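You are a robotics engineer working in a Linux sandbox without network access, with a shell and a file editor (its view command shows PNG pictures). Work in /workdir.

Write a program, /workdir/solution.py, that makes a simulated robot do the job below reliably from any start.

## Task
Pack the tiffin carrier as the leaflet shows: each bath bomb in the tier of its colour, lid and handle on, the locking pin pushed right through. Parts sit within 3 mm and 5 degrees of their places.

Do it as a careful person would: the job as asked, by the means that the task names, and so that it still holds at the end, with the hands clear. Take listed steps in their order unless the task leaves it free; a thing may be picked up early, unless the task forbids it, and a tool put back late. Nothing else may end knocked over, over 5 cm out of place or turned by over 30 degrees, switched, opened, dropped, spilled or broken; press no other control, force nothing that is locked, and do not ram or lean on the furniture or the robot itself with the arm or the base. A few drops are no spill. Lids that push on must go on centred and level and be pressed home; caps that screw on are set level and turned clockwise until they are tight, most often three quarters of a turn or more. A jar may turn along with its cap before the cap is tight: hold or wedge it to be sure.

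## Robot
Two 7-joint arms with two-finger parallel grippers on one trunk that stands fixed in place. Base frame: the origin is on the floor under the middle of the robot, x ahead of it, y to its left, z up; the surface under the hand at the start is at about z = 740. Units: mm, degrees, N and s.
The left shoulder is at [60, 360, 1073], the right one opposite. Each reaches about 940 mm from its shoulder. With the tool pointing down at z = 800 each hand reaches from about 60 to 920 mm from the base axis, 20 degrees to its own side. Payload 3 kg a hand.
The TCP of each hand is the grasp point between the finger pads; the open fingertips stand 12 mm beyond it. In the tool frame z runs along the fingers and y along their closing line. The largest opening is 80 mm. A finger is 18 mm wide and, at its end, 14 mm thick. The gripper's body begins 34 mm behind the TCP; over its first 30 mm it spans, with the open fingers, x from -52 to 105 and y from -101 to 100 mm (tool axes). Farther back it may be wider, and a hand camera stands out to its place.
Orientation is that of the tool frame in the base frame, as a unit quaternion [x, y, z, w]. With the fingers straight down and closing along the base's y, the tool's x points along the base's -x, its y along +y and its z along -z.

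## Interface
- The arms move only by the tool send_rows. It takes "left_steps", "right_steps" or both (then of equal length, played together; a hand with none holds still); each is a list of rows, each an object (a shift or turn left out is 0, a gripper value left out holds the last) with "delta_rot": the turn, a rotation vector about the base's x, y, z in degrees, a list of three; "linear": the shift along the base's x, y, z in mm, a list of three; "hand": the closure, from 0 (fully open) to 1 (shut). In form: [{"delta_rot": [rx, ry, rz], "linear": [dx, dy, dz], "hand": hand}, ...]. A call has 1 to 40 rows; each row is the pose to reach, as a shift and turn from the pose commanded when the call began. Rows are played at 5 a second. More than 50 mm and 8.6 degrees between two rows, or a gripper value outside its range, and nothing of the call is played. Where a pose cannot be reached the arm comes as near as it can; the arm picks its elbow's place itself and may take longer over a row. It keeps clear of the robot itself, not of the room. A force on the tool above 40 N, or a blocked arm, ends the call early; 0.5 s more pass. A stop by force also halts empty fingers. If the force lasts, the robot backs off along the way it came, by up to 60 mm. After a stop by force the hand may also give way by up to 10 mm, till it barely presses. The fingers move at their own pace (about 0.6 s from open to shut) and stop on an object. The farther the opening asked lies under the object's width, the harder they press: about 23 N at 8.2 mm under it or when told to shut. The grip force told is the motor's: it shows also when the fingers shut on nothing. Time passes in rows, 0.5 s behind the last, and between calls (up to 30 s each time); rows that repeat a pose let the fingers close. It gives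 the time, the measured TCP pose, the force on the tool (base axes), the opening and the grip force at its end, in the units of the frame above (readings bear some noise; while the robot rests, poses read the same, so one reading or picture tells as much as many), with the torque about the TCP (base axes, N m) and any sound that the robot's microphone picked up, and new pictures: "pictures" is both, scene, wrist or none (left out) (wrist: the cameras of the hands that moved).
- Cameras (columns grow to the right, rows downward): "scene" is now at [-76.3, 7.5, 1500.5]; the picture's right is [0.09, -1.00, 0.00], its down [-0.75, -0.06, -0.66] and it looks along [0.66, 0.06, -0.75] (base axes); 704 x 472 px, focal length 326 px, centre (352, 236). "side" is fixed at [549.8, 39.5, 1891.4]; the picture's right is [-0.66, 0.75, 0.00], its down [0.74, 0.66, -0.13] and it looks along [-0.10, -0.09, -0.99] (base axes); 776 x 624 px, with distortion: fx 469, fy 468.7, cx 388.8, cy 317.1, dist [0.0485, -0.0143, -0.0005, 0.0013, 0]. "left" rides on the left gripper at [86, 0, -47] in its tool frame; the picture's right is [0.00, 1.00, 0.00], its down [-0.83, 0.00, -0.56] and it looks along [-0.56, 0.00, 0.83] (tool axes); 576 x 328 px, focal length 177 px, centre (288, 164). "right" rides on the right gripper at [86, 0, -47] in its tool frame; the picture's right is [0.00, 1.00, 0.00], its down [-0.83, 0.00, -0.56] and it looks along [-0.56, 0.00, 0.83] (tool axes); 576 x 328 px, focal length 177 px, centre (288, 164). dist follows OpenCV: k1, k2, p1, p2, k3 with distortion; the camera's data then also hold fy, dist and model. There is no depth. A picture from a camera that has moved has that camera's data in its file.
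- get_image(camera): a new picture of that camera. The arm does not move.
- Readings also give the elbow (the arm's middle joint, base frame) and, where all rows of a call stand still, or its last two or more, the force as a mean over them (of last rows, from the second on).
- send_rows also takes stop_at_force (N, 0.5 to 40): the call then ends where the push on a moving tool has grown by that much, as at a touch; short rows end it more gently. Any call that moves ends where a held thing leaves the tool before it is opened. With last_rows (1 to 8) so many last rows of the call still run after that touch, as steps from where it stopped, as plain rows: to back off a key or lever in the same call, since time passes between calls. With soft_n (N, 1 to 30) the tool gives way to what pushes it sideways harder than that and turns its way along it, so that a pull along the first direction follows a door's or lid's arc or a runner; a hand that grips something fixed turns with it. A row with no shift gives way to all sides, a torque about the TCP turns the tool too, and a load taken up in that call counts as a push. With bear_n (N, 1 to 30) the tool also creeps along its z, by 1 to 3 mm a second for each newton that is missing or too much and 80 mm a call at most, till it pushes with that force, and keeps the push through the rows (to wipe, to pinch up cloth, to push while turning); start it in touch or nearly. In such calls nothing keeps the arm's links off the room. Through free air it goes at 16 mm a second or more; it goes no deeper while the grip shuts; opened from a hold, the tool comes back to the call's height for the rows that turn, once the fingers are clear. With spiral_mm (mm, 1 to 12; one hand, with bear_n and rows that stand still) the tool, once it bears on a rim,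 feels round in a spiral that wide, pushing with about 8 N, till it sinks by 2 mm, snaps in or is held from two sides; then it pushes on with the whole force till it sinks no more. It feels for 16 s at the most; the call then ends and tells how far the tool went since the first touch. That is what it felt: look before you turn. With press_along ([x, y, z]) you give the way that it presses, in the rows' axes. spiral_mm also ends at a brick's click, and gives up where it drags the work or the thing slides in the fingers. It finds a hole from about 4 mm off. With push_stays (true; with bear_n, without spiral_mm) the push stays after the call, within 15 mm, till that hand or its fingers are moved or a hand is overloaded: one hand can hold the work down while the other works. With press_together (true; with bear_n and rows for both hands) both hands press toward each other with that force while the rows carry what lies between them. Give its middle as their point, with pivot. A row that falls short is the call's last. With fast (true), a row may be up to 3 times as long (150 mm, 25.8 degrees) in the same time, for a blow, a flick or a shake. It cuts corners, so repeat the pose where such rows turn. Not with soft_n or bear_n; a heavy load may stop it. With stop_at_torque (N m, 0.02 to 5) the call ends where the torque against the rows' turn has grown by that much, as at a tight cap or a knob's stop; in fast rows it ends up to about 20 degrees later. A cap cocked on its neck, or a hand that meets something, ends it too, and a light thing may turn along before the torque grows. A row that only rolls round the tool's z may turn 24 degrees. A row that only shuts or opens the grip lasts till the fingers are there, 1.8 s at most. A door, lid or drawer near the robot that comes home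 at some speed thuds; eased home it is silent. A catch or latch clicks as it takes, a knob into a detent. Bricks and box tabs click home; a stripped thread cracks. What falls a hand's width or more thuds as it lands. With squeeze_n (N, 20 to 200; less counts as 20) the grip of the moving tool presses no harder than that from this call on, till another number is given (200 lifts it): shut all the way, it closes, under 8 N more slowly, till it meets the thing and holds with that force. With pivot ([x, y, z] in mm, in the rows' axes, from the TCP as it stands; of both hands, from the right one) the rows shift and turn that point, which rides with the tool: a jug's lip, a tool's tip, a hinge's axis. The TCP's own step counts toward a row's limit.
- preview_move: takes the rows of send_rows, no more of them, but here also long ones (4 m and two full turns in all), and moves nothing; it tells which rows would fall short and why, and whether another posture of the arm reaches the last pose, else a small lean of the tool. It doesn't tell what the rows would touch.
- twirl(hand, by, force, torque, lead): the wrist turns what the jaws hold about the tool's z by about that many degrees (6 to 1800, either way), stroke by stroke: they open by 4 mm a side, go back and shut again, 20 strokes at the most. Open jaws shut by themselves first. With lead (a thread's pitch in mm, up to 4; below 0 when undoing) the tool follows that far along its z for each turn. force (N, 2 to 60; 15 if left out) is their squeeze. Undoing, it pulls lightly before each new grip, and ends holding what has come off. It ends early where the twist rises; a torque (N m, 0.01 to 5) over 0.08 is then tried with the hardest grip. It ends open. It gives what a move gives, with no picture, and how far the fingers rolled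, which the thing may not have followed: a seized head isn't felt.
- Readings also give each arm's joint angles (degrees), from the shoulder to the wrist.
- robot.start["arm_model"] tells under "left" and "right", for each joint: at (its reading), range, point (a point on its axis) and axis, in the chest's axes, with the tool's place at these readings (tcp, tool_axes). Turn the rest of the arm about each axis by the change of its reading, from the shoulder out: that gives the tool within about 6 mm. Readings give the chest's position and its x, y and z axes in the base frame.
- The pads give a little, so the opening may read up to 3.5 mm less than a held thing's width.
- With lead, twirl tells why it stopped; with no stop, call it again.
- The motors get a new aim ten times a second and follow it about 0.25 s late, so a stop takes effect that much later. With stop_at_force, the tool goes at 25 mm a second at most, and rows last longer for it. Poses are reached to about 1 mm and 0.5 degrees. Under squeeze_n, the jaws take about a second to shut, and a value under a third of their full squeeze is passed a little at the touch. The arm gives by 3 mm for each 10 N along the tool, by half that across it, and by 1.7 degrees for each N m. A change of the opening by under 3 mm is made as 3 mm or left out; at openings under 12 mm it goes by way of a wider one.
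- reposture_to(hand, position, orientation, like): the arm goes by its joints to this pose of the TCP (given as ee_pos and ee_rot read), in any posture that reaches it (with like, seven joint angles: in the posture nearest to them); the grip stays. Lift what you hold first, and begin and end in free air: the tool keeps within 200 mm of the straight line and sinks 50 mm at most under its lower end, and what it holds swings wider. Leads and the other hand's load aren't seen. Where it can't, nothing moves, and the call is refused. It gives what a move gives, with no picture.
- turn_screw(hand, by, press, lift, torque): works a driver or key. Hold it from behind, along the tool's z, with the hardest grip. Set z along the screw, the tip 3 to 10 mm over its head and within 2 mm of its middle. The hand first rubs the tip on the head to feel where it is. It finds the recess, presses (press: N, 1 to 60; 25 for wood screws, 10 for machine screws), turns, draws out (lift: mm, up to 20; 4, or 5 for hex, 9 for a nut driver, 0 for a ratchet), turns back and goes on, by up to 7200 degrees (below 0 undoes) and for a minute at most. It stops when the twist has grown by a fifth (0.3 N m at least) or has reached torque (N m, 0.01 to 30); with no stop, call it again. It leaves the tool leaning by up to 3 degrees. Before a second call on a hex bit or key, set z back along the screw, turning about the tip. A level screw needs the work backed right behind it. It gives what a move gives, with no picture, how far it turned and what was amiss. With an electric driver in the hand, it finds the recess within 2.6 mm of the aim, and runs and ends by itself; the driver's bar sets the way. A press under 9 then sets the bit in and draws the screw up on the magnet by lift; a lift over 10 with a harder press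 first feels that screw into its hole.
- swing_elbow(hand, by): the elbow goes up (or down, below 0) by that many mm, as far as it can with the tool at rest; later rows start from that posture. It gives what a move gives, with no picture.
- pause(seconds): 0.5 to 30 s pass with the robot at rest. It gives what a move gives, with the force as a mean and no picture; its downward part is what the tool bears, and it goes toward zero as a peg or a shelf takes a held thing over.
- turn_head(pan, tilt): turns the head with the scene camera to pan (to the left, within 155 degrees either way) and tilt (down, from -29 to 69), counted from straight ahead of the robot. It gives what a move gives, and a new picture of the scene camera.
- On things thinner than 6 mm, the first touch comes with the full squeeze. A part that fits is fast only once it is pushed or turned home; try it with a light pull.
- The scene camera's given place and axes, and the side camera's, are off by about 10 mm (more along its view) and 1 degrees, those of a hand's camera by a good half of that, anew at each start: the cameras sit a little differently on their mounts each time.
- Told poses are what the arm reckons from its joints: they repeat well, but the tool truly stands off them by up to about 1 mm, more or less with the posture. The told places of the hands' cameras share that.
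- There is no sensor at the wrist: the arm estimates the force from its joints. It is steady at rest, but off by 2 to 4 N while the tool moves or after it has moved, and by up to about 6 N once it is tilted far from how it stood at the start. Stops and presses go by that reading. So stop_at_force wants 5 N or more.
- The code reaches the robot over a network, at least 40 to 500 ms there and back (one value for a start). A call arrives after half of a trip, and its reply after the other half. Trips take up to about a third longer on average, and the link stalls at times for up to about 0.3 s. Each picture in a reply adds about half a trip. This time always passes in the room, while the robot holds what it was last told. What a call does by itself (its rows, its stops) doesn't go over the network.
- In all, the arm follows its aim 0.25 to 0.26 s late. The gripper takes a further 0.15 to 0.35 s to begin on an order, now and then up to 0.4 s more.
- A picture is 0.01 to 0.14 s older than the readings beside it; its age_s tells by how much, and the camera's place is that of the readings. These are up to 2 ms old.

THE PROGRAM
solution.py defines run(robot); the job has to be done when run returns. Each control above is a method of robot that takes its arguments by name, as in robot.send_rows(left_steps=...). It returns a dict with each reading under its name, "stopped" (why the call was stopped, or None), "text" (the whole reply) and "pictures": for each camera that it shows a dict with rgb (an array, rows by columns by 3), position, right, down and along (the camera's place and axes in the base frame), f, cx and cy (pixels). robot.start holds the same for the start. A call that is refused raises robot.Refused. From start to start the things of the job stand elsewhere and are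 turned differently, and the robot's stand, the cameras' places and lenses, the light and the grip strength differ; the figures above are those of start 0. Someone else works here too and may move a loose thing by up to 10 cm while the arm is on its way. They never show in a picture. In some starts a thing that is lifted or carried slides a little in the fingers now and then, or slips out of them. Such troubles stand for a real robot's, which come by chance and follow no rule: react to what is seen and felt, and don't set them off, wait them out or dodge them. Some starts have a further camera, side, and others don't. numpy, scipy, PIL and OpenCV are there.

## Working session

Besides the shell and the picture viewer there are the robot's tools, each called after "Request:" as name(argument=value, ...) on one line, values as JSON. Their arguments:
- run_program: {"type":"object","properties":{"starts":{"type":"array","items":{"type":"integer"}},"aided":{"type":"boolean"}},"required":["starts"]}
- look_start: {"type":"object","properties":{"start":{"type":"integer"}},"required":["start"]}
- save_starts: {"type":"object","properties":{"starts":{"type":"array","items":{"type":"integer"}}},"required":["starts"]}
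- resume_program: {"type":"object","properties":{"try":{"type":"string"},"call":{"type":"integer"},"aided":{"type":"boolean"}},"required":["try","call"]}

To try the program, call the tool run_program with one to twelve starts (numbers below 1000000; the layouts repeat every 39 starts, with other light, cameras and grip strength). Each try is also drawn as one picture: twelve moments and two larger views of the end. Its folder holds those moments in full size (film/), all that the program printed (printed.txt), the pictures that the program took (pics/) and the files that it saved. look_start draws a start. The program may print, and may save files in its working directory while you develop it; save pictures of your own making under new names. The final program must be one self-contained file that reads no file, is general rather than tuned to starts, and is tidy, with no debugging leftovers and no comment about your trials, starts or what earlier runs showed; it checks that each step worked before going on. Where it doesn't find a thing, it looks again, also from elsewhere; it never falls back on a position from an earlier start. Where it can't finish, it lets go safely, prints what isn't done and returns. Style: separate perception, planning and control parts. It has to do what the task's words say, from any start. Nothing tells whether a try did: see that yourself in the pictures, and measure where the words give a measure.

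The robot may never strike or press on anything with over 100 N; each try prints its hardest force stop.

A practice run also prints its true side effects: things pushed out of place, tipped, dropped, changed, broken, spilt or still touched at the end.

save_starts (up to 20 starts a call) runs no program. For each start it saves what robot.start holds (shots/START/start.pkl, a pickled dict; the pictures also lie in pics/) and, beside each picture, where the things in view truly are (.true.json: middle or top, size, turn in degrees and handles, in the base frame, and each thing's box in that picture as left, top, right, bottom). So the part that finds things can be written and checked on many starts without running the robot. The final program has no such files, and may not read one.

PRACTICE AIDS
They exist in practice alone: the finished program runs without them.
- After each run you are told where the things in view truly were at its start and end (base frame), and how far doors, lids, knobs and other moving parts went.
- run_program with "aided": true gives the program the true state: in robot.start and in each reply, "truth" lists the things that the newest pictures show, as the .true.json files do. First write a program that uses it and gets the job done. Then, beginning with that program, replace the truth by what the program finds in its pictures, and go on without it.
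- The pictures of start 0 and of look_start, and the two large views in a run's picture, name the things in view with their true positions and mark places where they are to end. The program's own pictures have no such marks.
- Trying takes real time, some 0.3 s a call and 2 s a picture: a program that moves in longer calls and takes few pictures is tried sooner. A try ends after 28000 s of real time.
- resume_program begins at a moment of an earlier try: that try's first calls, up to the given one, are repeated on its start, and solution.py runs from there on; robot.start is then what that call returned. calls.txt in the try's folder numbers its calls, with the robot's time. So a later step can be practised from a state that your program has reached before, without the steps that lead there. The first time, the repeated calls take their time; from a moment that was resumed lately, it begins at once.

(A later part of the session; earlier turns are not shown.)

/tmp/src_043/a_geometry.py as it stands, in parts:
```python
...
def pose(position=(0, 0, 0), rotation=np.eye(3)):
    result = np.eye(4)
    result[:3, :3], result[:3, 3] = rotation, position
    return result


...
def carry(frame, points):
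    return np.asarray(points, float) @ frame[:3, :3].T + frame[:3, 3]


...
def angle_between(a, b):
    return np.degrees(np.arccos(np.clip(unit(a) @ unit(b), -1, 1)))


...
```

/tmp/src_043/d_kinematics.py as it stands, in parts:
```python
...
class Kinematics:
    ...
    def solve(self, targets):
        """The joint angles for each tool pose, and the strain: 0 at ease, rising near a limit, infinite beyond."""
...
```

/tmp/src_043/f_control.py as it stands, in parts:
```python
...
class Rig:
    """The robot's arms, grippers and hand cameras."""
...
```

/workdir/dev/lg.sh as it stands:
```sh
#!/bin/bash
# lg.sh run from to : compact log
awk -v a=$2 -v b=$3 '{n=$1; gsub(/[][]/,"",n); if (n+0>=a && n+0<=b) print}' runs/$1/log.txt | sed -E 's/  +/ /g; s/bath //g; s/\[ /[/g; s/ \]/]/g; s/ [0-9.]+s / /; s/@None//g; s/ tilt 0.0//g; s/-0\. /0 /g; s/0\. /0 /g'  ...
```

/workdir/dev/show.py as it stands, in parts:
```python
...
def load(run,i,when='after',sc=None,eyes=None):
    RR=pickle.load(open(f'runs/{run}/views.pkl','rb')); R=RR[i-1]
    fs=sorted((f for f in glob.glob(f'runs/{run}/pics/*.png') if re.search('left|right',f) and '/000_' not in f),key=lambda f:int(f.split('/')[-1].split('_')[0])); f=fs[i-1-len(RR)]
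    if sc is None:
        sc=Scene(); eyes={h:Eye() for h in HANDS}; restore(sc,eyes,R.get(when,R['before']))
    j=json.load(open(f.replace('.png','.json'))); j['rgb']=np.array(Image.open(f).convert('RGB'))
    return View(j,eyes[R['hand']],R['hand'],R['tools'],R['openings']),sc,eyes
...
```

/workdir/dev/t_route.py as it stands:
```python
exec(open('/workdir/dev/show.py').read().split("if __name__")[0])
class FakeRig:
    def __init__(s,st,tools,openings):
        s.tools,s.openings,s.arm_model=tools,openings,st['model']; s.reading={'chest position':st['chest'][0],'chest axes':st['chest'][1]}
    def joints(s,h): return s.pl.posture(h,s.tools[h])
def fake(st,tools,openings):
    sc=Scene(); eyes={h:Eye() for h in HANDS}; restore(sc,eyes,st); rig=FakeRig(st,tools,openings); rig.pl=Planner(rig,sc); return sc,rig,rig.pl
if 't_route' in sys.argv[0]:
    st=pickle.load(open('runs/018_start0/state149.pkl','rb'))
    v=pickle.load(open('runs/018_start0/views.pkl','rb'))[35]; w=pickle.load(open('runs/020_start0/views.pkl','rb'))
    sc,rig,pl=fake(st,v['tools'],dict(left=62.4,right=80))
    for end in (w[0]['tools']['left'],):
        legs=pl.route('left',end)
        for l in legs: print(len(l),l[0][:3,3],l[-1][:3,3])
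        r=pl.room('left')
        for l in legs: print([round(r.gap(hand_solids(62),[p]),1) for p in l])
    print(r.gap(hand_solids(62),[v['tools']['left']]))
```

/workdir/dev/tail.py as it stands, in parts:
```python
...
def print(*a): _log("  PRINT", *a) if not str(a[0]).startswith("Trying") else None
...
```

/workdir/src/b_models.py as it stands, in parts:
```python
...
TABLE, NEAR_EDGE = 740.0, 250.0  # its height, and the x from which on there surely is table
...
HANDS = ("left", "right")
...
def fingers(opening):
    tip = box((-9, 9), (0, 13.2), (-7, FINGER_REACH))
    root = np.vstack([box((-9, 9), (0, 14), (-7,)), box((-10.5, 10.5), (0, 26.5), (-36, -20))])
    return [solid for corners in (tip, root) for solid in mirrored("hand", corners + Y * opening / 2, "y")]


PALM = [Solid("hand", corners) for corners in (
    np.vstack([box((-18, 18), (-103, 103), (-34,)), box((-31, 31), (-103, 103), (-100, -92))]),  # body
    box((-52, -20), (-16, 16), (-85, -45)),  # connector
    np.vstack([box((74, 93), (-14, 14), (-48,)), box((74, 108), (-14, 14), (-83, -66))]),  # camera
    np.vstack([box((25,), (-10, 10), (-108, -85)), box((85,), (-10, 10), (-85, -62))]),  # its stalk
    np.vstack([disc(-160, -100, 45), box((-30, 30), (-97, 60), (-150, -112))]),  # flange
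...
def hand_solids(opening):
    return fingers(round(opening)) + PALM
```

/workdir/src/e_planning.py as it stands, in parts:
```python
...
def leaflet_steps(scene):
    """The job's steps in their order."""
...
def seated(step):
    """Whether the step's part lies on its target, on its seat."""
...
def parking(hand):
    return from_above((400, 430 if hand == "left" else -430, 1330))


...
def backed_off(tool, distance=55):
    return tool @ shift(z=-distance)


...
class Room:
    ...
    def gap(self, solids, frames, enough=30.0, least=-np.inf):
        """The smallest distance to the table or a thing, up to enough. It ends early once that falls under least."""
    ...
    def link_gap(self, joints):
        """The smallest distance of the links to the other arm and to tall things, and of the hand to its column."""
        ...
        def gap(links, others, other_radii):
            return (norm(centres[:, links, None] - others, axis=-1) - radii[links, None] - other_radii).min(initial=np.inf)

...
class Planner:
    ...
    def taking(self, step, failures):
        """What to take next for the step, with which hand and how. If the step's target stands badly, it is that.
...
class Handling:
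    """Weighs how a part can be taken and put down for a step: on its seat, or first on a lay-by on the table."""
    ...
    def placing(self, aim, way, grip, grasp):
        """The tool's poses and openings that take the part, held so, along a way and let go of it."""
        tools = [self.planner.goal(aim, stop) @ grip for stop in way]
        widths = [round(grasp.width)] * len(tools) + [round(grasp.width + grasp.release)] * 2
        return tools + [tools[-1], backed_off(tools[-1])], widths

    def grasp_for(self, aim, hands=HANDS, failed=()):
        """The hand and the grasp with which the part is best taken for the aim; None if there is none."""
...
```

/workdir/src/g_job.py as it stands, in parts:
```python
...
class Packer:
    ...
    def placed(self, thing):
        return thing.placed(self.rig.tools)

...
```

View /workdir/dev/a.png

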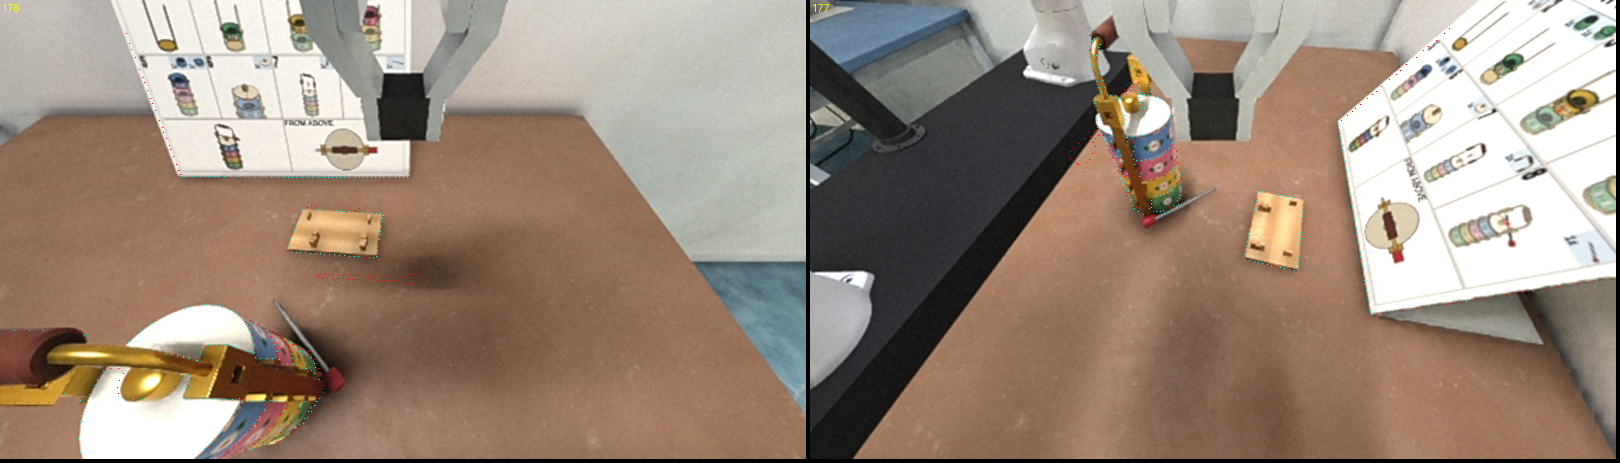

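View /workdir/dev/b.png

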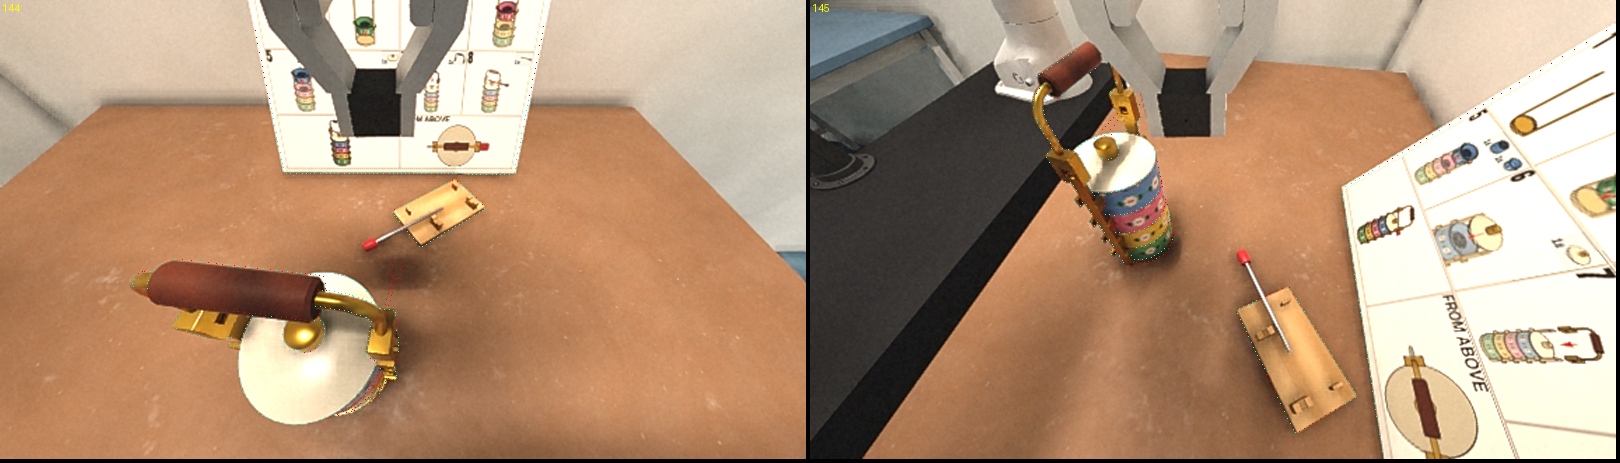

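```bash
cd /workdir && cat > dev/t_w3.py <<'E'
exec(open('/workdir/dev/t_route.py').read().split("if 't_route'")[0]); FakeRig.miss=Rig.miss
import pickle, sys, time
st=pickle.load(open(sys.argv[1],'rb'))
sc,rig,pl=fake(st,{h:parking(h) for h in HANDS},dict(left=44,right=44))
steps=leaflet_steps(sc); step=next(s for s in steps if not seated(s)); part=step.part; print(part, part.pose[:3,3], angle_between(part.pose[:3,2],Z))
H=Handling(pl,step,part); placed=part.placed(rig.tools)
for g in part.grasps:
    tool=placed@g.tool; low=min(carry(tool, s.corners)[:, 2].min() for s in hand_solids(g.opening))-TABLE
    out=[]
    for h in HANDS:
        r=H.rooms[h]; j,strain=r.kinematics.solve([tool])
        out.append((round(float(strain[0]),1), round(r.gap(fingers(round(g.opening)),[tool]),1), round(r.gap(PALM,[tool]),1), round(r.link_gap(j[0]),1)))
    print(g.tool[:3,3].round(1), round(angle_between(tool[:3,2],-Z)), round(low,1), out)
t=time.time(); c=pl.taking(step,[]); print(c and (c[0],c[1],c[2].tool[:3,3]), time.time()-t)
E
python dev/t_w3.py runs/061_start179/state514.pkl | awk 'NR==1||NR%3==0||NR>36'; python dev/t_w3.py runs/061_start171/state616.pkl | tail -8
```

```text
locking pin [561.38 -60.11 746.6 ] 2.200000000000068
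[-16.6   0.    0. ] 18 -6.9 [(inf, np.float64(-6.9), np.float64(-7.5), np.float64(-51.3)), (0.0, np.float64(-6.9), np.float64(-7.5), np.float64(-45.5))]
[-15.6   0.    0. ] 38 -7.8 [(6.8, np.float64(-7.8), np.float64(-16.1), np.float64(-23.8)), (0.0, np.float64(-7.8), np.float64(-16.1), np.float64(-54.4))]
[-18.8   0.    0. ] 43 -7.6 [(inf, np.float64(-7.6), np.float64(-19.0), np.float64(-2.0)), (0.0, np.float64(-7.6), np.float64(-19.0), np.float64(-64.3))]
[-16.   0.   0.] 53 -7.2 [(inf, np.float64(-7.2), np.float64(-20.1), np.float64(19.6)), (0.0, np.float64(-7.2), np.float64(-20.1), np.float64(-56.2))]
[-18.9   0.    0. ] 58 -12.7 [(inf, np.float64(-6.7), np.float64(-21.9), np.float64(31.0)), (0.0, np.float64(-6.7), np.float64(-21.9), np.float64(-42.7))]
[-14.8   0.    3. ] 28 -4.6 [(inf, np.float64(-4.6), np.float64(-12.0), np.float64(-57.3)), (0.0, np.float64(-4.6), np.float64(-12.0), np.float64(-50.0))]
[-18.6   0.    3. ] 38 -4.7 [(6.8, np.float64(-4.7), np.float64(-17.6), np.float64(-20.6)), (0.0, np.float64(-4.7), np.float64(-17.6), np.float64(-55.3))]
[-16.   0.   3.] 48 -4.5 [(inf, np.float64(-4.5), np.float64(-19.7), np.float64(10.5)), (0.0, np.float64(-4.5), np.float64(-19.7), np.float64(-66.3))]
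[-19.   0.   3.] 53 -4.1 [(inf, np.float64(-4.1), np.float64(-20.7), np.float64(22.4)), (0.0, np.float64(-4.1), np.float64(-20.7), np.float64(-53.8))]
[-13.6   0.    9.8] 18 2.7 [(inf, np.float64(2.7), np.float64(-6.1), np.float64(-52.6)), (0.0, np.float64(2.7), np.float64(-6.1), np.float64(-47.5))]
[-17.8   0.    9.8] 28 2.3 [(inf, np.float64(2.3), np.float64(-13.6), np.float64(-55.6)), (0.0, np.float64(2.3), np.float64(-13.6), np.float64(-52.2))]
[-15.8   0.    9.8] 43 2.1 [(inf, np.float64(2.1), np.float64(-18.0), np.float64(-4.3)), (0.0, np.float64(2.1), np.float64(-18.0), np.float64(-58.9))]
[-18.8   0.    9.8] 43 2.2 [(inf, np.float64(2.2), np.float64(-18.0), np.float64(-1.2)), (0.0, np.float64(2.2), np.float64(-18.0), np.float64(-59.1))]
[-16.    0.    9.8] 48 2.3 [(inf, np.float64(2.3), np.float64(-18.8), np.float64(9.7)), (0.0, np.float64(2.3), np.float64(-18.8), np.float64(-65.6))]
[-19.    0.    9.8] 48 2.4 [(inf, np.float64(2.4), np.float64(-20.1), np.float64(12.6)), (0.0, np.float64(2.4), np.float64(-20.1), np.float64(-64.4))]
[-16.    0.    9.8] 53 2.6 [(inf, np.float64(2.6), np.float64(-20.1), np.float64(19.5)), (0.0, np.float64(2.6), np.float64(-20.1), np.float64(-56.5))]
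[-19.    0.    9.8] 53 2.7 [(inf, np.float64(2.7), np.float64(-21.1), np.float64(22.2)), (0.0, np.float64(2.7), np.float64(-21.1), np.float64(-54.1))]
[-15.9   0.    9.8] 58 -3.0 [(inf, np.float64(3.0), np.float64(-21.0), np.float64(26.4)), (0.0, np.float64(3.0), np.float64(-21.0), np.float64(-45.4))]
[-18.9   0.    9.8] 58 -2.9 [(inf, np.float64(3.1), np.float64(-22.1), np.float64(29.0)), (0.0, np.float64(3.1), np.float64(-22.1), np.float64(-43.1))]
[20.   0.   8.1] 2 1.6 [(0.0, np.float64(1.6), np.float64(30.0), np.float64(-28.2)), (0.4, np.float64(1.6), np.float64(30.0), np.float64(-18.3))]
[20.   0.   8.1] 2 1.6 [(3.8, np.float64(1.6), np.float64(30.0), np.float64(-28.2)), (0.0, np.float64(1.6), np.float64(30.0), np.float64(-18.3))]
[45.   0.   9.1] 2 1.6 [(0.0, np.float64(-3.8), np.float64(23.3), np.float64(-27.7)), (0.3, np.float64(-3.8), np.float64(23.3), np.float64(-3.4))]
[45.   0.   9.1] 2 1.6 [(3.7, np.float64(-3.8), np.float64(23.3), np.float64(-27.7)), (0.0, np.float64(-3.8), np.float64(23.3), np.float64(-3.4))]
[70.   0.  10.1] 2 1.7 [(0.0, np.float64(-6.0), np.float64(23.2), np.float64(-20.1)), (0.1, np.float64(-6.0), np.float64(23.2), np.float64(10.3))]
[70.   0.  10.1] 2 1.7 [(3.6, np.float64(-6.0), np.float64(23.2), np.float64(-20.1)), (0.0, np.float64(-6.0), np.float64(23.2), np.float64(10.3))]
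None 18.015832662582397
[-18.9   0.    9.8] 58 -2.9 [(0.0, np.float64(-3.3), np.float64(-2.9), np.float64(62.4)), (inf, np.float64(-3.3), np.float64(-2.9), np.float64(76.8))]
[20.   0.   8.1] 2 1.6 [(1.4, np.float64(-10.1), np.float64(-30.0), np.float64(-69.3)), (0.0, np.float64(-10.1), np.float64(-30.0), np.float64(-62.4))]
[20.   0.   8.1] 2 1.6 [(0.0, np.float64(-10.1), np.float64(-30.0), np.float64(-69.3)), (2.4, np.float64(-10.1), np.float64(-30.0), np.float64(-62.4))]
[45.   0.   9.1] 2 1.6 [(1.1, np.float64(-9.9), np.float64(-30.0), np.float64(-70.2)), (0.0, np.float64(-9.9), np.float64(-30.0), np.float64(-69.9))]
[45.   0.   9.1] 2 1.6 [(0.0, np.float64(-9.9), np.float64(-30.0), np.float64(-70.3)), (2.3, np.float64(-9.9), np.float64(-30.0), np.float64(-69.9))]
[70.   0.  10.1] 2 1.7 [(0.8, np.float64(-6.5), np.float64(-28.8), np.float64(-63.4)), (0.0, np.float64(-6.5), np.float64(-28.8), np.float64(-61.8))]
[70.   0.  10.1] 2 1.7 [(0.0, np.float64(-6.5), np.float64(-30.0), np.float64(-63.4)), (2.2, np.float64(-6.5), np.float64(-30.0), np.float64(-61.8))]
None 18.651032209396362
```

```bash
cd /workdir && F='slide True\|cpu\|elbow\|left \[\|reposture\|route\| go \|align\| at \|SOUND\|track\|ADVANCE'; dev/lg.sh 061_start175 590 680 "$F" 170 | head -40; echo; dev/lg.sh 061_start176 70 130 "$F" 170 | head -40; sed -n 1,188p src/a_geometry.py | grep -n "def \|^class"
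```

```text
[590] FIND [170, 171] handle 0.0 ERR [-19.8 10 8.3] 0.3 T6
[593] FIND [170, 171, 172] handle 0.0 ERR [-19.8 10 8.3] 0.3 T6
[593] FALLEN [170, 171, 172] handle [436.1 -12.2 833.9] yaw 62.6 tilt 21.0 0.8 ERR [-9.8 5.5 -0.] -0.4 T6 5s
[593] LOSE handle {'name': 'tiffin handle', 'centre': [459.0, -21.0, 869.0], 'size': [106.0, 21.0, 76.0], 'yaw': -117.0, 'tilt': 6, 'foot_top_z': [825.0, 912.0]}
[593] TROUBLE the handle can't be taken as it seems to lie
[598] FIND [173, 174] handle 0.0 ERR [-9.8 5.5 -0.] -0.4 T6
[600] FIND [173, 174, 175] handle 0.0 ERR [-9.8 5.5 -0.] -0.4 T6
[600] FALLEN [173, 174, 175] handle [413.2 0.1 851.5] yaw 63.0 tilt 47.3 0.62 ERR [-20 11.2 7.9] -0.0 T6 6s
[600] LOSE handle {'name': 'tiffin handle', 'centre': [459.0, -21.0, 869.0], 'size': [106.0, 21.0, 76.0], 'yaw': -117.0, 'tilt': 6, 'foot_top_z': [825.0, 912.0]}
[600] TROUBLE the handle can't be taken as it seems to lie
[608] FIND [176, 177] handle 0.0 ERR [-20 11.2 7.9] -0.0 T6
[610] FIND [176, 177, 178] handle 0.0 ERR [-20 11.2 7.9] -0.0 T6
[610] FALLEN [176, 177, 178] handle [447.6 -19. 831.8] yaw 62.3 tilt 10.2 0.81 ERR [-4.8 2.8 -0.3] -0.7 T6 5s
[610] LOSE handle {'name': 'tiffin handle', 'centre': [459.0, -21.0, 869.0], 'size': [106.0, 21.0, 76.0], 'yaw': -117.0, 'tilt': 6, 'foot_top_z': [825.0, 912.0]}
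[610] TROUBLE the handle can't be taken as it seems to lie
[621] FIND [179, 180] handle 0.0 ERR [-4.8 2.8 -0.3] -0.7 T6
[623] FIND [179, 180, 181] handle 0.0 ERR [-4.8 2.8 -0.3] -0.7 T6
[623] FALLEN [179, 180, 181] handle [458.1 -25.5 830.6] yaw 62.8 tilt 7.1 0.94 ERR [-0.1 0.1 -1.1] -0.2 T6 7s
[623] LOSE handle {'name': 'tiffin handle', 'centre': [459.0, -21.0, 869.0], 'size': [106.0, 21.0, 76.0], 'yaw': -117.0, 'tilt': 6, 'foot_top_z': [825.0, 912.0]}
[623] TROUBLE the handle can't be taken as it seems to lie
[629] FIND [182, 183] handle 0.0 ERR [-0.1 0.1 -1.1] -0.2 T6
[632] FIND [182, 183, 184] handle 0.0 ERR [-0.1 0.1 -1.1] -0.2 T6
[632] FALLEN [182, 183, 184] handle [458.2 -25.4 830.6] yaw 62.7 tilt 7.2 0.92 ERR [0 0.2 -1.1] -0.3 T6 7s
[632] LOSE handle {'name': 'tiffin handle', 'centre': [459.0, -21.0, 869.0], 'size': [106.0, 21.0, 76.0], 'yaw': -117.0, 'tilt': 6, 'foot_top_z': [825.0, 912.0]}
[632] TROUBLE the handle can't be taken as it seems to lie
[638] FIND [185, 186] handle 0.0 ERR [0 0.2 -1.1] -0.3 T6
[640] FIND [185, 186, 187] handle 0.0 ERR [0 0.2 -1.1] -0.3 T6
[640] FALLEN [185, 186, 187] handle [476.2 -32.2 833.9] yaw 62.8 tilt 19.8 0.66 ERR [8. -2.5 0.2] -0.2 T6 5s
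[641] grip right 24 -> 23.9 0.0
[643] pic [188] handle [476.5 -32.8 833.9] yaw 65.2 tilt 19.8 sup 0.50/128 ERR [7.9 -3.4 0.2] 2.2 T6
[645] pic [188, 189] handle [475.5 -32.7 833.9] yaw 64.6 tilt 19.8 sup 0.50/259 ERR [7. -3.2 0.2] 1.6 T6
[647] grip right 0 -> 10.6 31.3
[649] FIND_IN_HAND handle True
[649] pic [190] handle@right slip [-5. -0.7 13.4 0.1 -17.9 0.] sup 0.80/109 ERR [-0.3 -0.2 -0.6] 1.3 T6
[653] pic [191] frame [429.3 -6. 740.] yaw -111.8 sup 0.60/303 ERR [-0.7 0 -0.1] 1.2
[653] pic [191] handle@right slip [-6.2 -0.4 14.2 0.7 -17.9 0.4] sup 0.89/124 ERR [-0.1 -0.2 -0.8] 0.4 T1
[655] pic [192] frame [429.6 -6.2 740.] yaw -111.6 sup 0.58/295 ERR [-0.4 -0.2 -0.1] 1.4
[655] pic [192] handle@right slip [-6.1 -0.2 14.1 0.8 -17.9 0.6] sup 0.90/124 ERR [-0.8 0.1 -0.5] 0.2 T1
[657] pic [193] frame [429.3 -6.1 740.] yaw -111.9 sup 0.73/342 ERR [-0.7 -0.1 -0.1] 1.1
[657] pic [193] handle@right slip [-5.9 -0.2 14.3 0.8 -17.7 0.7] sup 0.89/124 ERR [-0.6 0.4 -1.4] 0.8 T1

[77] pic [21] green bomb [384.6 27.7 740.] yaw 69.6 sup 0.88/61 ERR [-0.4 0.7 -0.8]
[79] pic [21, 22] green bomb [384.5 27.7 740.] yaw 69.6 sup 0.87/129 ERR [-0.5 0.7 -0.8]
[81] grip left 0 -> 47.8 40.4
[83] pic [23] green bomb@left slip [0.1 -0.1 -0.6 0.2 -1. 0.] sup 0.87/55 ERR [0.1 0.3 -0.9]
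[88] grip left 0 -> 0.0 30.9
[89] TRUEMOVE green tier [656. 362. 759. 26. 0.] -> [620 321. 759. 24. 0.] tool [655.3 361.4 818.3]
[89] INJECT 89:bomb h58 T0
[89] LOSE green bomb {'name': 'green bomb', 'centre': [627.0, 336.0, 758.0], 'size': [49.0, 49.0, 22.0], 'yaw': 157.0, 'tilt': 0, 'foot_top_z': [747.0, 769.0]}
[89] TROUBLE the green bomb has left the fingers
[96] in_tier 25 pink tier False [655.4 361.5] ERR [28.4 25.5 -7.8]
[96] in_tier 26 pink tier False [655.4 361.5] ERR [28.4 25.5 -7.8]
[96] FIND [25, 26] green bomb 0.0 ERR [28.4 25.5 -7.8]
[99] FIND [25, 26, 27] green bomb 0.0 ERR [28.4 25.5 -7.8]
[99] FALLEN [25, 26, 27] green bomb [655.4 361.5 740.] yaw 106.5 0.0 ERR [28.4 25.5 -7.8] 1s
[101] FIND [25, 26, 27, 28] green bomb 0.0 ERR [28.4 25.5 -7.8]
[101] FALLEN [26, 27, 28] green bomb [655.4 361.5 740.] yaw 106.5 0.0 ERR [28.4 25.5 -7.8] 2s
[103] FIND [25, 26, 27, 28, 29] green bomb 0.0 ERR [28.4 25.5 -7.8]
[103] FALLEN [27, 28, 29] green bomb [655.4 361.5 740.] yaw 106.5 0.0 ERR [28.4 25.5 -7.8] 1s
[105] FIND [25, 26, 27, 28, 29, 30] green bomb 0.0 ERR [28.4 25.5 -7.8]
[105] FALLEN [28, 29, 30] green bomb [655.4 361.5 740.] yaw 106.5 0.0 ERR [28.4 25.5 -7.8] 1s
[109] FIND [26, 27, 28, 29, 30, 31] green bomb 0.0 ERR [28.4 25.5 -7.8]
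[109] FALLEN [29, 30, 31] green bomb [655.4 361.5 740.] yaw 106.5 0.0 ERR [28.4 25.5 -7.8] 1s
[111] FIND [27, 28, 29, 30, 31, 32] green bomb 0.0 ERR [28.4 25.5 -7.8]
[111] FALLEN [30, 31, 32] green bomb [655.4 361.5 740.] yaw 106.5 0.0 ERR [28.4 25.5 -7.8] 1s
[113] FIND [28, 29, 30, 31, 32, 33] green bomb 0.0 ERR [28.4 25.5 -7.8]
[113] FALLEN [31, 32, 33] green bomb [602.2 325.9 779.3] yaw -118.2 tilt 90.1 0.67 ERR [-33.8 -5.2 21.2] 1s
[113] LOSE green bomb {'name': 'green bomb', 'centre': [627.0, 336.0, 758.0], 'size': [49.0, 49.0, 22.0], 'yaw': 157.0, 'tilt': 0, 'foot_top_z': [747.0, 769.0]}
[113] TROUBLE the green bomb can't be taken as it seems to lie
[119] in_tier 34 yellow tier False [602.2 325.9] ERR [-33.8 -5.2 21.2]
[119] in_tier 35 yellow tier False [602.2 325.9] ERR [-33.8 -5.2 21.2]
[119] in_tier 34 pink tier False [602.2 325.9] ERR [-33.8 -5.2 21.2]
[119] in_tier 35 pink tier False [602.2 325.9] ERR [-33.8 -5.2 21.2]
[119] FIND [34, 35] green bomb 0.0 ERR [-33.8 -5.2 21.2]
[122] FIND [34, 35, 36] green bomb 0.0 ERR [-33.8 -5.2 21.2]
[122] FALLEN [34, 35, 36] green bomb [602.2 325.9 779.3] yaw -118.2 tilt 90.1 0.0 ERR [-33.8 -5.2 21.2] 2s
[127] in_tier 36 yellow tier False [602.2 325.9] ERR [-33.8 -5.2 21.2]
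[127] in_tier 37 yellow tier False [602.2 325.9] ERR [-33.8 -5.2 21.2]
[127] FIND [34, 35, 36, 37] green bomb 0.0 ERR [-33.8 -5.2 21.2]
[127] FALLEN [35, 36, 37] green bomb [602.2 325.9 779.3] yaw -118.2 tilt 90.1 0.0 ERR [-33.8 -5.2 21.2] 2s
[130] in_tier 37 pink tier False [602.2 325.9] ERR [-33.8 -5.2 21.2]
25:def unit(v):
30:def pose(position=(0, 0, 0), rotation=np.eye(3)):
36:def shift(x=0.0, y=0.0, z=0.0):
40:def spin(axis, degrees=1.0):
44:def carry(frame, points):
48:def difference(target, source):
54:def moved(source, step):
58:def bearing(direction):
62:def angle_between(a, b):
66:def wrap(degrees, period=360.0):
70:def leg(start, end, step=35.0, winding=0, via=()):
84:def within(points, corners, margin):
90:def box(xs, ys, zs):
94:def rod(start, end, radius, end_radius=None):
105:class Solid:
108:    def __init__(self, material, corners, hollow=None):
117:    def at(self, frame):
121:    def edges(self):
134:    def skin(self):
148:    def surface(self):
153:    def distance(self, points):
158:    def span(self, eye, rays):
163:    def first_hit(self, eye, rays):
176:    def outline(self, eye, focal):
```

```bash
cd /workdir && grep -h "FALLEN" runs/061_start17[03]/log.txt | grep bomb | awk '$0 !~ / 0.0 +ERR/' | sed -E 's/  +/ /g' | cut -c1-170 | head -20; sed -n 105,188p src/a_geometry.py; cat dev/show.py | head -40
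```

```text
[106] FALLEN [27, 28, 29] green bath bomb@None [548.9 255.9 785.8] yaw 58.9 tilt 90.1 0.68 ERR [ 8664.7 2696.6 60782.7] T75 1s
[125] FALLEN [31, 32, 33] green bath bomb@None [661.6 263.5 761.6] yaw -122.7 tilt 93.1 0.81 ERR [ 8760. 2715.1 60758.1] T75 2s
[139] FALLEN [35, 36, 37] green bath bomb@None [651.5 284.8 759.8] yaw -0.0 tilt 2.6 0.84 ERR [ 8758.9 2730.5 60767. ] T75 1s
[171] FALLEN [43, 44, 45] green bath bomb@None [593.7 284.4 769.4] yaw -118.8 tilt 89.2 0.64 ERR [ 8691.7 2735.4 60766.6] T75 2s
[214] FALLEN [51, 52, 53] green bath bomb@None [641.7 277.1 759.3] yaw 0.0 tilt 1.3 0.81 ERR [ 8749. 2723.1 60766.6] T75 1s
[309] FALLEN [73, 74, 75] green bath bomb@None [ 350.5 -151.1 770.6] yaw 29.1 tilt 88.9 0.81 ERR [ 8462.5 2285.9 60767.8] T75 1s
[329] FALLEN [77, 78, 79] green bath bomb@None [ 337. -158.2 762.4] yaw 0.1 tilt 1.1 0.85 ERR [ 8443.9 2287.6 60769.6] T75 1s
[377] FALLEN [86, 87, 88] green bath bomb@None [353.8 -80.3 758.6] yaw -28.0 tilt 91.5 0.6 ERR [ 8456. 2356.7 60755.4] T75 1s
[399] FALLEN [90, 91, 92] green bath bomb@None [360.6 -85.8 758. ] yaw -36.0 tilt 86.5 0.64 ERR [ 8461.6 2351.9 60755.7] T75 1s
[226] FALLEN [60, 61, 62] yellow bath bomb@None [307.2 165.1 743.8] yaw 0.2 tilt 0.5 0.82 ERR [0.2 1.2 3. ] T180 1s
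[260] FALLEN [67, 68, 69] yellow bath bomb@None [342.5 318. 761. ] yaw 34.9 tilt 91.6 0.73 ERR [-29.6 16.6 -11.2] T90 2s
[273] FALLEN [70, 71, 72] yellow bath bomb@None [347.5 304.6 753.7] yaw 0.0 tilt 0.2 0.74 ERR [-30.5 11.6 -8. ] T90 1s
[370] FALLEN [90, 91, 92] yellow bath bomb@None [354. 221.3 763.5] yaw 179.7 tilt 92.7 0.8 ERR [-6.9 -7.5 -8. ] T90 1s
[396] FALLEN [95, 96, 97] yellow bath bomb@None [369.8 236.5 758.1] yaw -2.7 tilt 48.3 0.82 ERR [16.1 -5. -6. ] T90 1s
[473] FALLEN [108, 109, 110] yellow bath bomb@None [636.9 3.8 759.4] yaw -62.6 tilt 90.8 0.61 ERR [ 235.8 -295.9 -12.7] T90 2s
[546] FALLEN [128, 129, 130] yellow bath bomb@None [654.5 -83.8 758. ] yaw -89.8 tilt 90.9 0.61 ERR [ 252.3 -378.8 -14.2] T90 2s
class Solid:
    """A convex body of one material, from which a convex hollow may be taken away."""

    def __init__(self, material, corners, hollow=None):
        self.material = material
        self.hull = ConvexHull(corners)
        self.corners = self.hull.points
        self.planes = np.unique(self.hull.equations.round(5), axis=0)
        self.hollow = None if hollow is None else Solid(material, hollow)
        self.centre = (self.corners.min(0) + self.corners.max(0)) / 2
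        self.radius = norm(self.corners - self.centre, axis=1).max()

    def at(self, frame):
        return Solid(self.material, carry(frame, self.corners), self.hollow and carry(frame, self.hollow.corners))

    @cached_property
    def edges(self):
        """The edges in short pieces: each piece's two ends and the normals of its two faces."""
        hull, found = self.hull, []
        for face, neighbours in enumerate(hull.neighbors):
            for k, other in enumerate(neighbours):
                first, second = hull.equations[face, :3], hull.equations[other, :3]
                if other > face and first @ second < 0.9999:
                    start, end = self.corners[np.delete(hull.simplices[face], k)]
                    stops = np.linspace(start, end, int(norm(end - start) / 15) + 2)
                    found += [[a, b, first, second] for a, b in zip(stops, stops[1:])]
        return np.array(found).transpose(1, 0, 2)

    @cached_property
    def skin(self):
        """Points spread over the convex surface, and the normals there."""
        spacing = 3.0 if self.radius < 120 else 8.0
        points, normals = [], []
        for triangle, plane in zip(self.corners[self.hull.simplices], self.hull.equations):
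            n = int(norm(triangle - np.roll(triangle, 1, 0), axis=1).max() / spacing) + 1
            i, j = np.triu_indices(n + 1)
            points.append(np.column_stack([i, j - i, n - j]) @ triangle / n)
            normals.append(np.tile(plane[:3], (len(i), 1)))
        points, normals = np.vstack(points), np.vstack(normals)
        _, first = np.unique(np.round(points / spacing), axis=0, return_index=True)
        return points[first], normals[first]

    @cached_property
    def surface(self):
        """Points spread over the real surface, the hollow's included."""
        points = np.vstack([self.skin[0], self.corners] + ([self.hollow.skin[0]] if self.hollow else []))
        return points[self.distance(points) < 0.05]

    def distance(self, points):
        """Signed distance to the surface; off the corners it is somewhat too small."""
        outer = (points @ self.planes[:, :3].T + self.planes[:, 3]).max(-1)
        return outer if self.hollow is None else np.maximum(outer, -self.hollow.distance(points))

    def span(self, eye, rays):
        slope = rays @ self.planes[:, :3].T
        reach = -(self.planes[:, :3] @ eye + self.planes[:, 3]) / np.where(slope == 0, 1e-12, slope)
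        return np.where(slope < 0, reach, -np.inf).max(1), np.where(slope < 0, np.inf, reach).min(1)

    def first_hit(self, eye, rays):
        """How far each unit ray from the eye runs before it meets the solid."""
        result = np.full(len(rays), np.inf)
        to_centre = self.centre - eye
        near = np.flatnonzero(to_centre @ to_centre - (rays @ to_centre) ** 2 < self.radius ** 2)
        if len(near):
            enter, leave = self.span(eye, rays[near])
            if self.hollow:
                hollow_enter, hollow_leave = self.hollow.span(eye, rays[near])
                enter = np.where((hollow_enter <= enter) & (enter < hollow_leave), hollow_leave, enter)
            result[near] = np.where((enter < leave) & (enter > 0), enter, np.inf)
        return result

    def outline(self, eye, focal):
        """Points on the contour as the eye sees it, about three pixels apart, with tangents and outward normals."""
        start, end, first, second = self.edges
        sight = eye - start
        seen = ((sight * first).sum(1) > 0) != ((sight * second).sum(1) > 0)
        start, along, outward, sight = start[seen], (end - start)[seen], unit(first + second)[seen], sight[seen]
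        pixels = norm(np.cross(along, unit(sight)), axis=1) * focal / norm(sight + along / -2, axis=1)
        counts = np.diff(np.round(np.cumsum(np.r_[0, np.minimum(pixels / 3, 60)]))).astype(int)
        edge = np.repeat(np.arange(len(counts)), counts)
        fraction = (np.arange(len(edge)) - (np.cumsum(counts) - counts)[edge] + 0.5) / counts[edge]
        return start[edge] + along[edge] * fraction[:, None], unit(along[edge]), outward[edge]


# show.py run index[:thing,thing] ... [opts sc=2 cols=3 when=after full=1 raw=1]
exec(open('/workdir/dev/common.py').read())
def restore(sc,eyes,st):
    by={t.name:t for t in sc.things}; by.update({'None':None,'left':'left','right':'right'})
    for n,(par,po) in st['things'].items(): by[n].parent,by[n].pose,by[n].gripped=by[par],po,po
    for h,(c,hu) in st['eyes'].items(): eyes[h].correction,eyes[h].table_hues=c,hu
    return by
def load(run,i,when='after',sc=None,eyes=None):
    RR=pickle.load(open(f'runs/{run}/views.pkl','rb')); R=RR[i-1]
    fs=sorted((f for f in glob.glob(f'runs/{run}/pics/*.png') if re.search('left|right',f) and '/000_' not in f),key=lambda f:int(f.split('/')[-1].split('_')[0])); f=fs[i-1-len(RR)]
    if sc is None:
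        sc=Scene(); eyes={h:Eye() for h in HANDS}; restore(sc,eyes,R.get(when,R['before']))
    j=json.load(open(f.replace('.png','.json'))); j['rgb']=np.array(Image.open(f).convert('RGB'))
    return View(j,eyes[R['hand']],R['hand'],R['tools'],R['openings']),sc,eyes
def named(sc,n): return [t for t in sc.things if all(w in t.name for w in n.split('_'))][0]
if __name__=='__main__' and 'show' in sys.argv[0]:
    o=dict(a.split('=') for a in sys.argv[2:] if '=' in a); ims=[]
    for a in sys.argv[2:]:
        if '=' in a: continue
        i,*n=a.split(':'); v,sc,_=load(sys.argv[1],int(i),o.get('when','after'))
        th=[named(sc,x) for x in n[0].split(',')] if n else sc.known()
        if 'raw' in o: th=[]
        im=overlay(v,sc,th,sc=float(o.get('sc',2)),full=not n or 'full' in o,gain=float(o.get('gain',1.3)))
        if 'box' in o: im=im.crop([float(x)*float(o.get('sc',2)) for x in o['box'].split(',')])
        ImageDraw.Draw(im).text((2,2),i,fill=(255,255,0)); ims.append(im)
    sheet(ims,int(o.get('cols',3)))
```

```bash
cd /workdir && cat > dev/t_w4.py <<'E'
exec(open('/workdir/dev/t_route.py').read().split("if 't_route'")[0]); FakeRig.miss=Rig.miss
import pickle, sys, time
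st=pickle.load(open(sys.argv[1],'rb'))
sc,rig,pl=fake(st,{h:parking(h) for h in HANDS},dict(left=44,right=44))
steps=leaflet_steps(sc); step=next(s for s in steps if not seated(s)); part=step.part; print(part, part.pose[:3,3], angle_between(part.pose[:3,2],Z))
H=Handling(pl,step,part); placed=part.placed(rig.tools)
def rep(tool,op,h):
    r=H.rooms[h]; j,strain=r.kinematics.solve([tool])
    return np.array([strain[0], r.gap(fingers(round(op)),[tool]), r.gap(PALM,[tool]), r.link_gap(j[0])]).round(1)
g=part.grasps[0]
for way in step.ways[::2]:
    tools,ops=H.placing(step,way,g.tool,g)
    print([list(rep(t,o,'left')) for t,o in zip(tools[1:3],ops[1:3])])
E
python dev/t_w4.py runs/061_start178/state171.pkl | sed 's/np.float64//g'
```

```text
green bath bomb [454.8   -7.58 740.  ] 0.0
[[(0.0), (2.3), (30.0), (94.4)], [(0.0), (1.2), (30.0), (94.4)]]
[[(0.0), (2.1), (30.0), (94.4)], [(0.0), (0.9), (30.0), (94.4)]]
[[(0.0), (2.1), (30.0), (94.4)], [(0.0), (0.9), (30.0), (94.4)]]
[[(0.0), (2.1), (30.0), (94.4)], [(0.0), (1.0), (30.0), (94.4)]]
[[(inf), (2.3), (30.0), (94.4)], [(inf), (1.0), (30.0), (94.4)]]
[[(inf), (2.4), (30.0), (94.4)], [(inf), (0.9), (30.0), (94.4)]]
[[(0.0), (2.3), (30.0), (94.4)], [(0.0), (1.1), (30.0), (94.4)]]
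[[(0.0), (2.1), (30.0), (94.4)], [(0.0), (0.9), (30.0), (94.4)]]
[[(0.0), (2.1), (30.0), (94.4)], [(0.0), (0.9), (30.0), (94.4)]]
```

```bash
cd /workdir && cat >> dev/t_w4.py <<'E'
c=pl.taking(step,[]); print(c[0],c[1],c[2].cost, c[2].tool.round(2)); print(H.grasp_for(step))
tool=placed@g.tool
for h in HANDS:
  for gg in part.grasps[:90:10]:
    tool=placed@gg.tool; print(h,[list(rep(t,62,h)) for t in (tool,backed_off(tool))])
E
python dev/t_w4.py runs/061_start178/state171.pkl | sed 's/np.float64//g' | tail -n +11; dev/lg.sh 061_start178 172 193 'slide True' 170
```

```text
green bath bomb left 20 [[ 0.72  0.64  0.26 -3.14]
 [ 0.6  -0.77  0.22 -2.64]
 [ 0.34  0.   -0.94 20.28]
 [ 0.    0.    0.    1.  ]]
None
left [[(0.0), (9.0), (10.9), (-12.5)], [(0.0), (30.0), (10.9), (33.3)]]
left [[(2.1), (9.0), (19.9), (-12.5)], [(2.1), (30.0), (19.9), (33.3)]]
left [[(inf), (9.0), (11.8), (-12.5)], [(inf), (30.0), (27.4), (33.3)]]
left [[(0.9), (9.0), (9.7), (-12.5)], [(0.9), (30.0), (27.5), (33.3)]]
left [[(0.0), (9.0), (8.4), (-12.5)], [(0.0), (30.0), (8.4), (33.3)]]
left [[(0.0), (9.0), (12.4), (-12.5)], [(0.0), (30.0), (26.2), (33.3)]]
left [[(0.0), (9.0), (2.4), (-12.5)], [(0.0), (30.0), (2.4), (33.3)]]
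left [[(0.0), (9.0), (13.3), (-12.5)], [(0.0), (30.0), (18.5), (33.3)]]
left [[(0.0), (9.0), (3.3), (-12.5)], [(0.0), (30.0), (3.3), (33.3)]]
right [[(0.0), (9.0), (10.9), (46.5)], [(0.0), (30.0), (10.9), (76.5)]]
right [[(0.0), (9.0), (19.9), (46.5)], [(0.0), (30.0), (19.9), (76.5)]]
right [[(0.0), (9.0), (11.8), (46.5)], [(0.0), (30.0), (27.4), (76.5)]]
right [[(0.0), (9.0), (9.7), (46.5)], [(0.0), (30.0), (27.5), (76.5)]]
right [[(0.0), (9.0), (8.4), (46.5)], [(0.0), (30.0), (8.4), (76.5)]]
right [[(0.4), (9.0), (12.4), (46.5)], [(0.4), (30.0), (26.2), (76.5)]]
right [[(inf), (9.0), (2.4), (46.5)], [(inf), (30.0), (2.4), (76.5)]]
right [[(3.2), (9.0), (13.3), (46.5)], [(3.2), (30.0), (18.5), (76.5)]]
right [[(0.0), (9.0), (3.3), (46.5)], [(0.0), (30.0), (3.3), (76.5)]]
[172] grip left 62 -> 62.1 0.1
[172] route right [463. -54. 892.] [400 -430 1330.] [17] 0s
[174] go right [400 -430 1330.] [0.8 0.2] [-18 -33 4 112 2 101 -14] dq 7.0
[174] route left [400 430 1330.] [442. -27. 902.] [442. -27. 812.] [18, 3] 0s
[178] go left [442. -27. 812.] [0.2 0.2] [30 29 19 121 -42 45 -42] dq 28.0
[179] pic [47] green bomb [454.8 -7.4 740.] yaw 16.7 sup 0.90/66 ERR [-0.2 -0.4 -0.8]
[181] pic [47, 48] green bomb [454.8 -7.1 740.] yaw 16.3 sup 0.93/142 ERR [-0.2 -0.1 -0.8]
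[183] grip left 0 -> 47.3 40.1
[185] pic [49] green bomb@left slip [-0.1 0.3 -0.1 -0.8 1.5 -0.1] sup 0.77/65 ERR [0.6 -0.1 -0.3]
[185] cpu 3s
[185] ADVANCE green bomb left []
[185] route left [452. -10 796.] [452. -10 816.] [459. -26. 810.] [1, 24] 0s
[188] elbow left 25 [20.3 5.] [31 35 19 109 -18 56 -138]
[189] go left [459. -26. 810.] [0.8 0.2] [38 41 17 101 -41 76 -176] dq 25.0
[189] align [460 -11.4 796.]
[190] pic [50] green bomb@left slip [-0.2 0.2 0.2 0.2 2.9 0.] sup 0.84/64 ERR [0.1 -1. -1.] T59
[190] left [-1.4 0 0.7 0.7 1. 1.2]
[192] pic [51] green bomb@left slip [-0.3 0.1 0 0.7 1.3 0.1] sup 0.65/61 ERR [-0.7 -0.3 -0.7] T59
[193] grip left 50.4 -> 50.2 0.1
```

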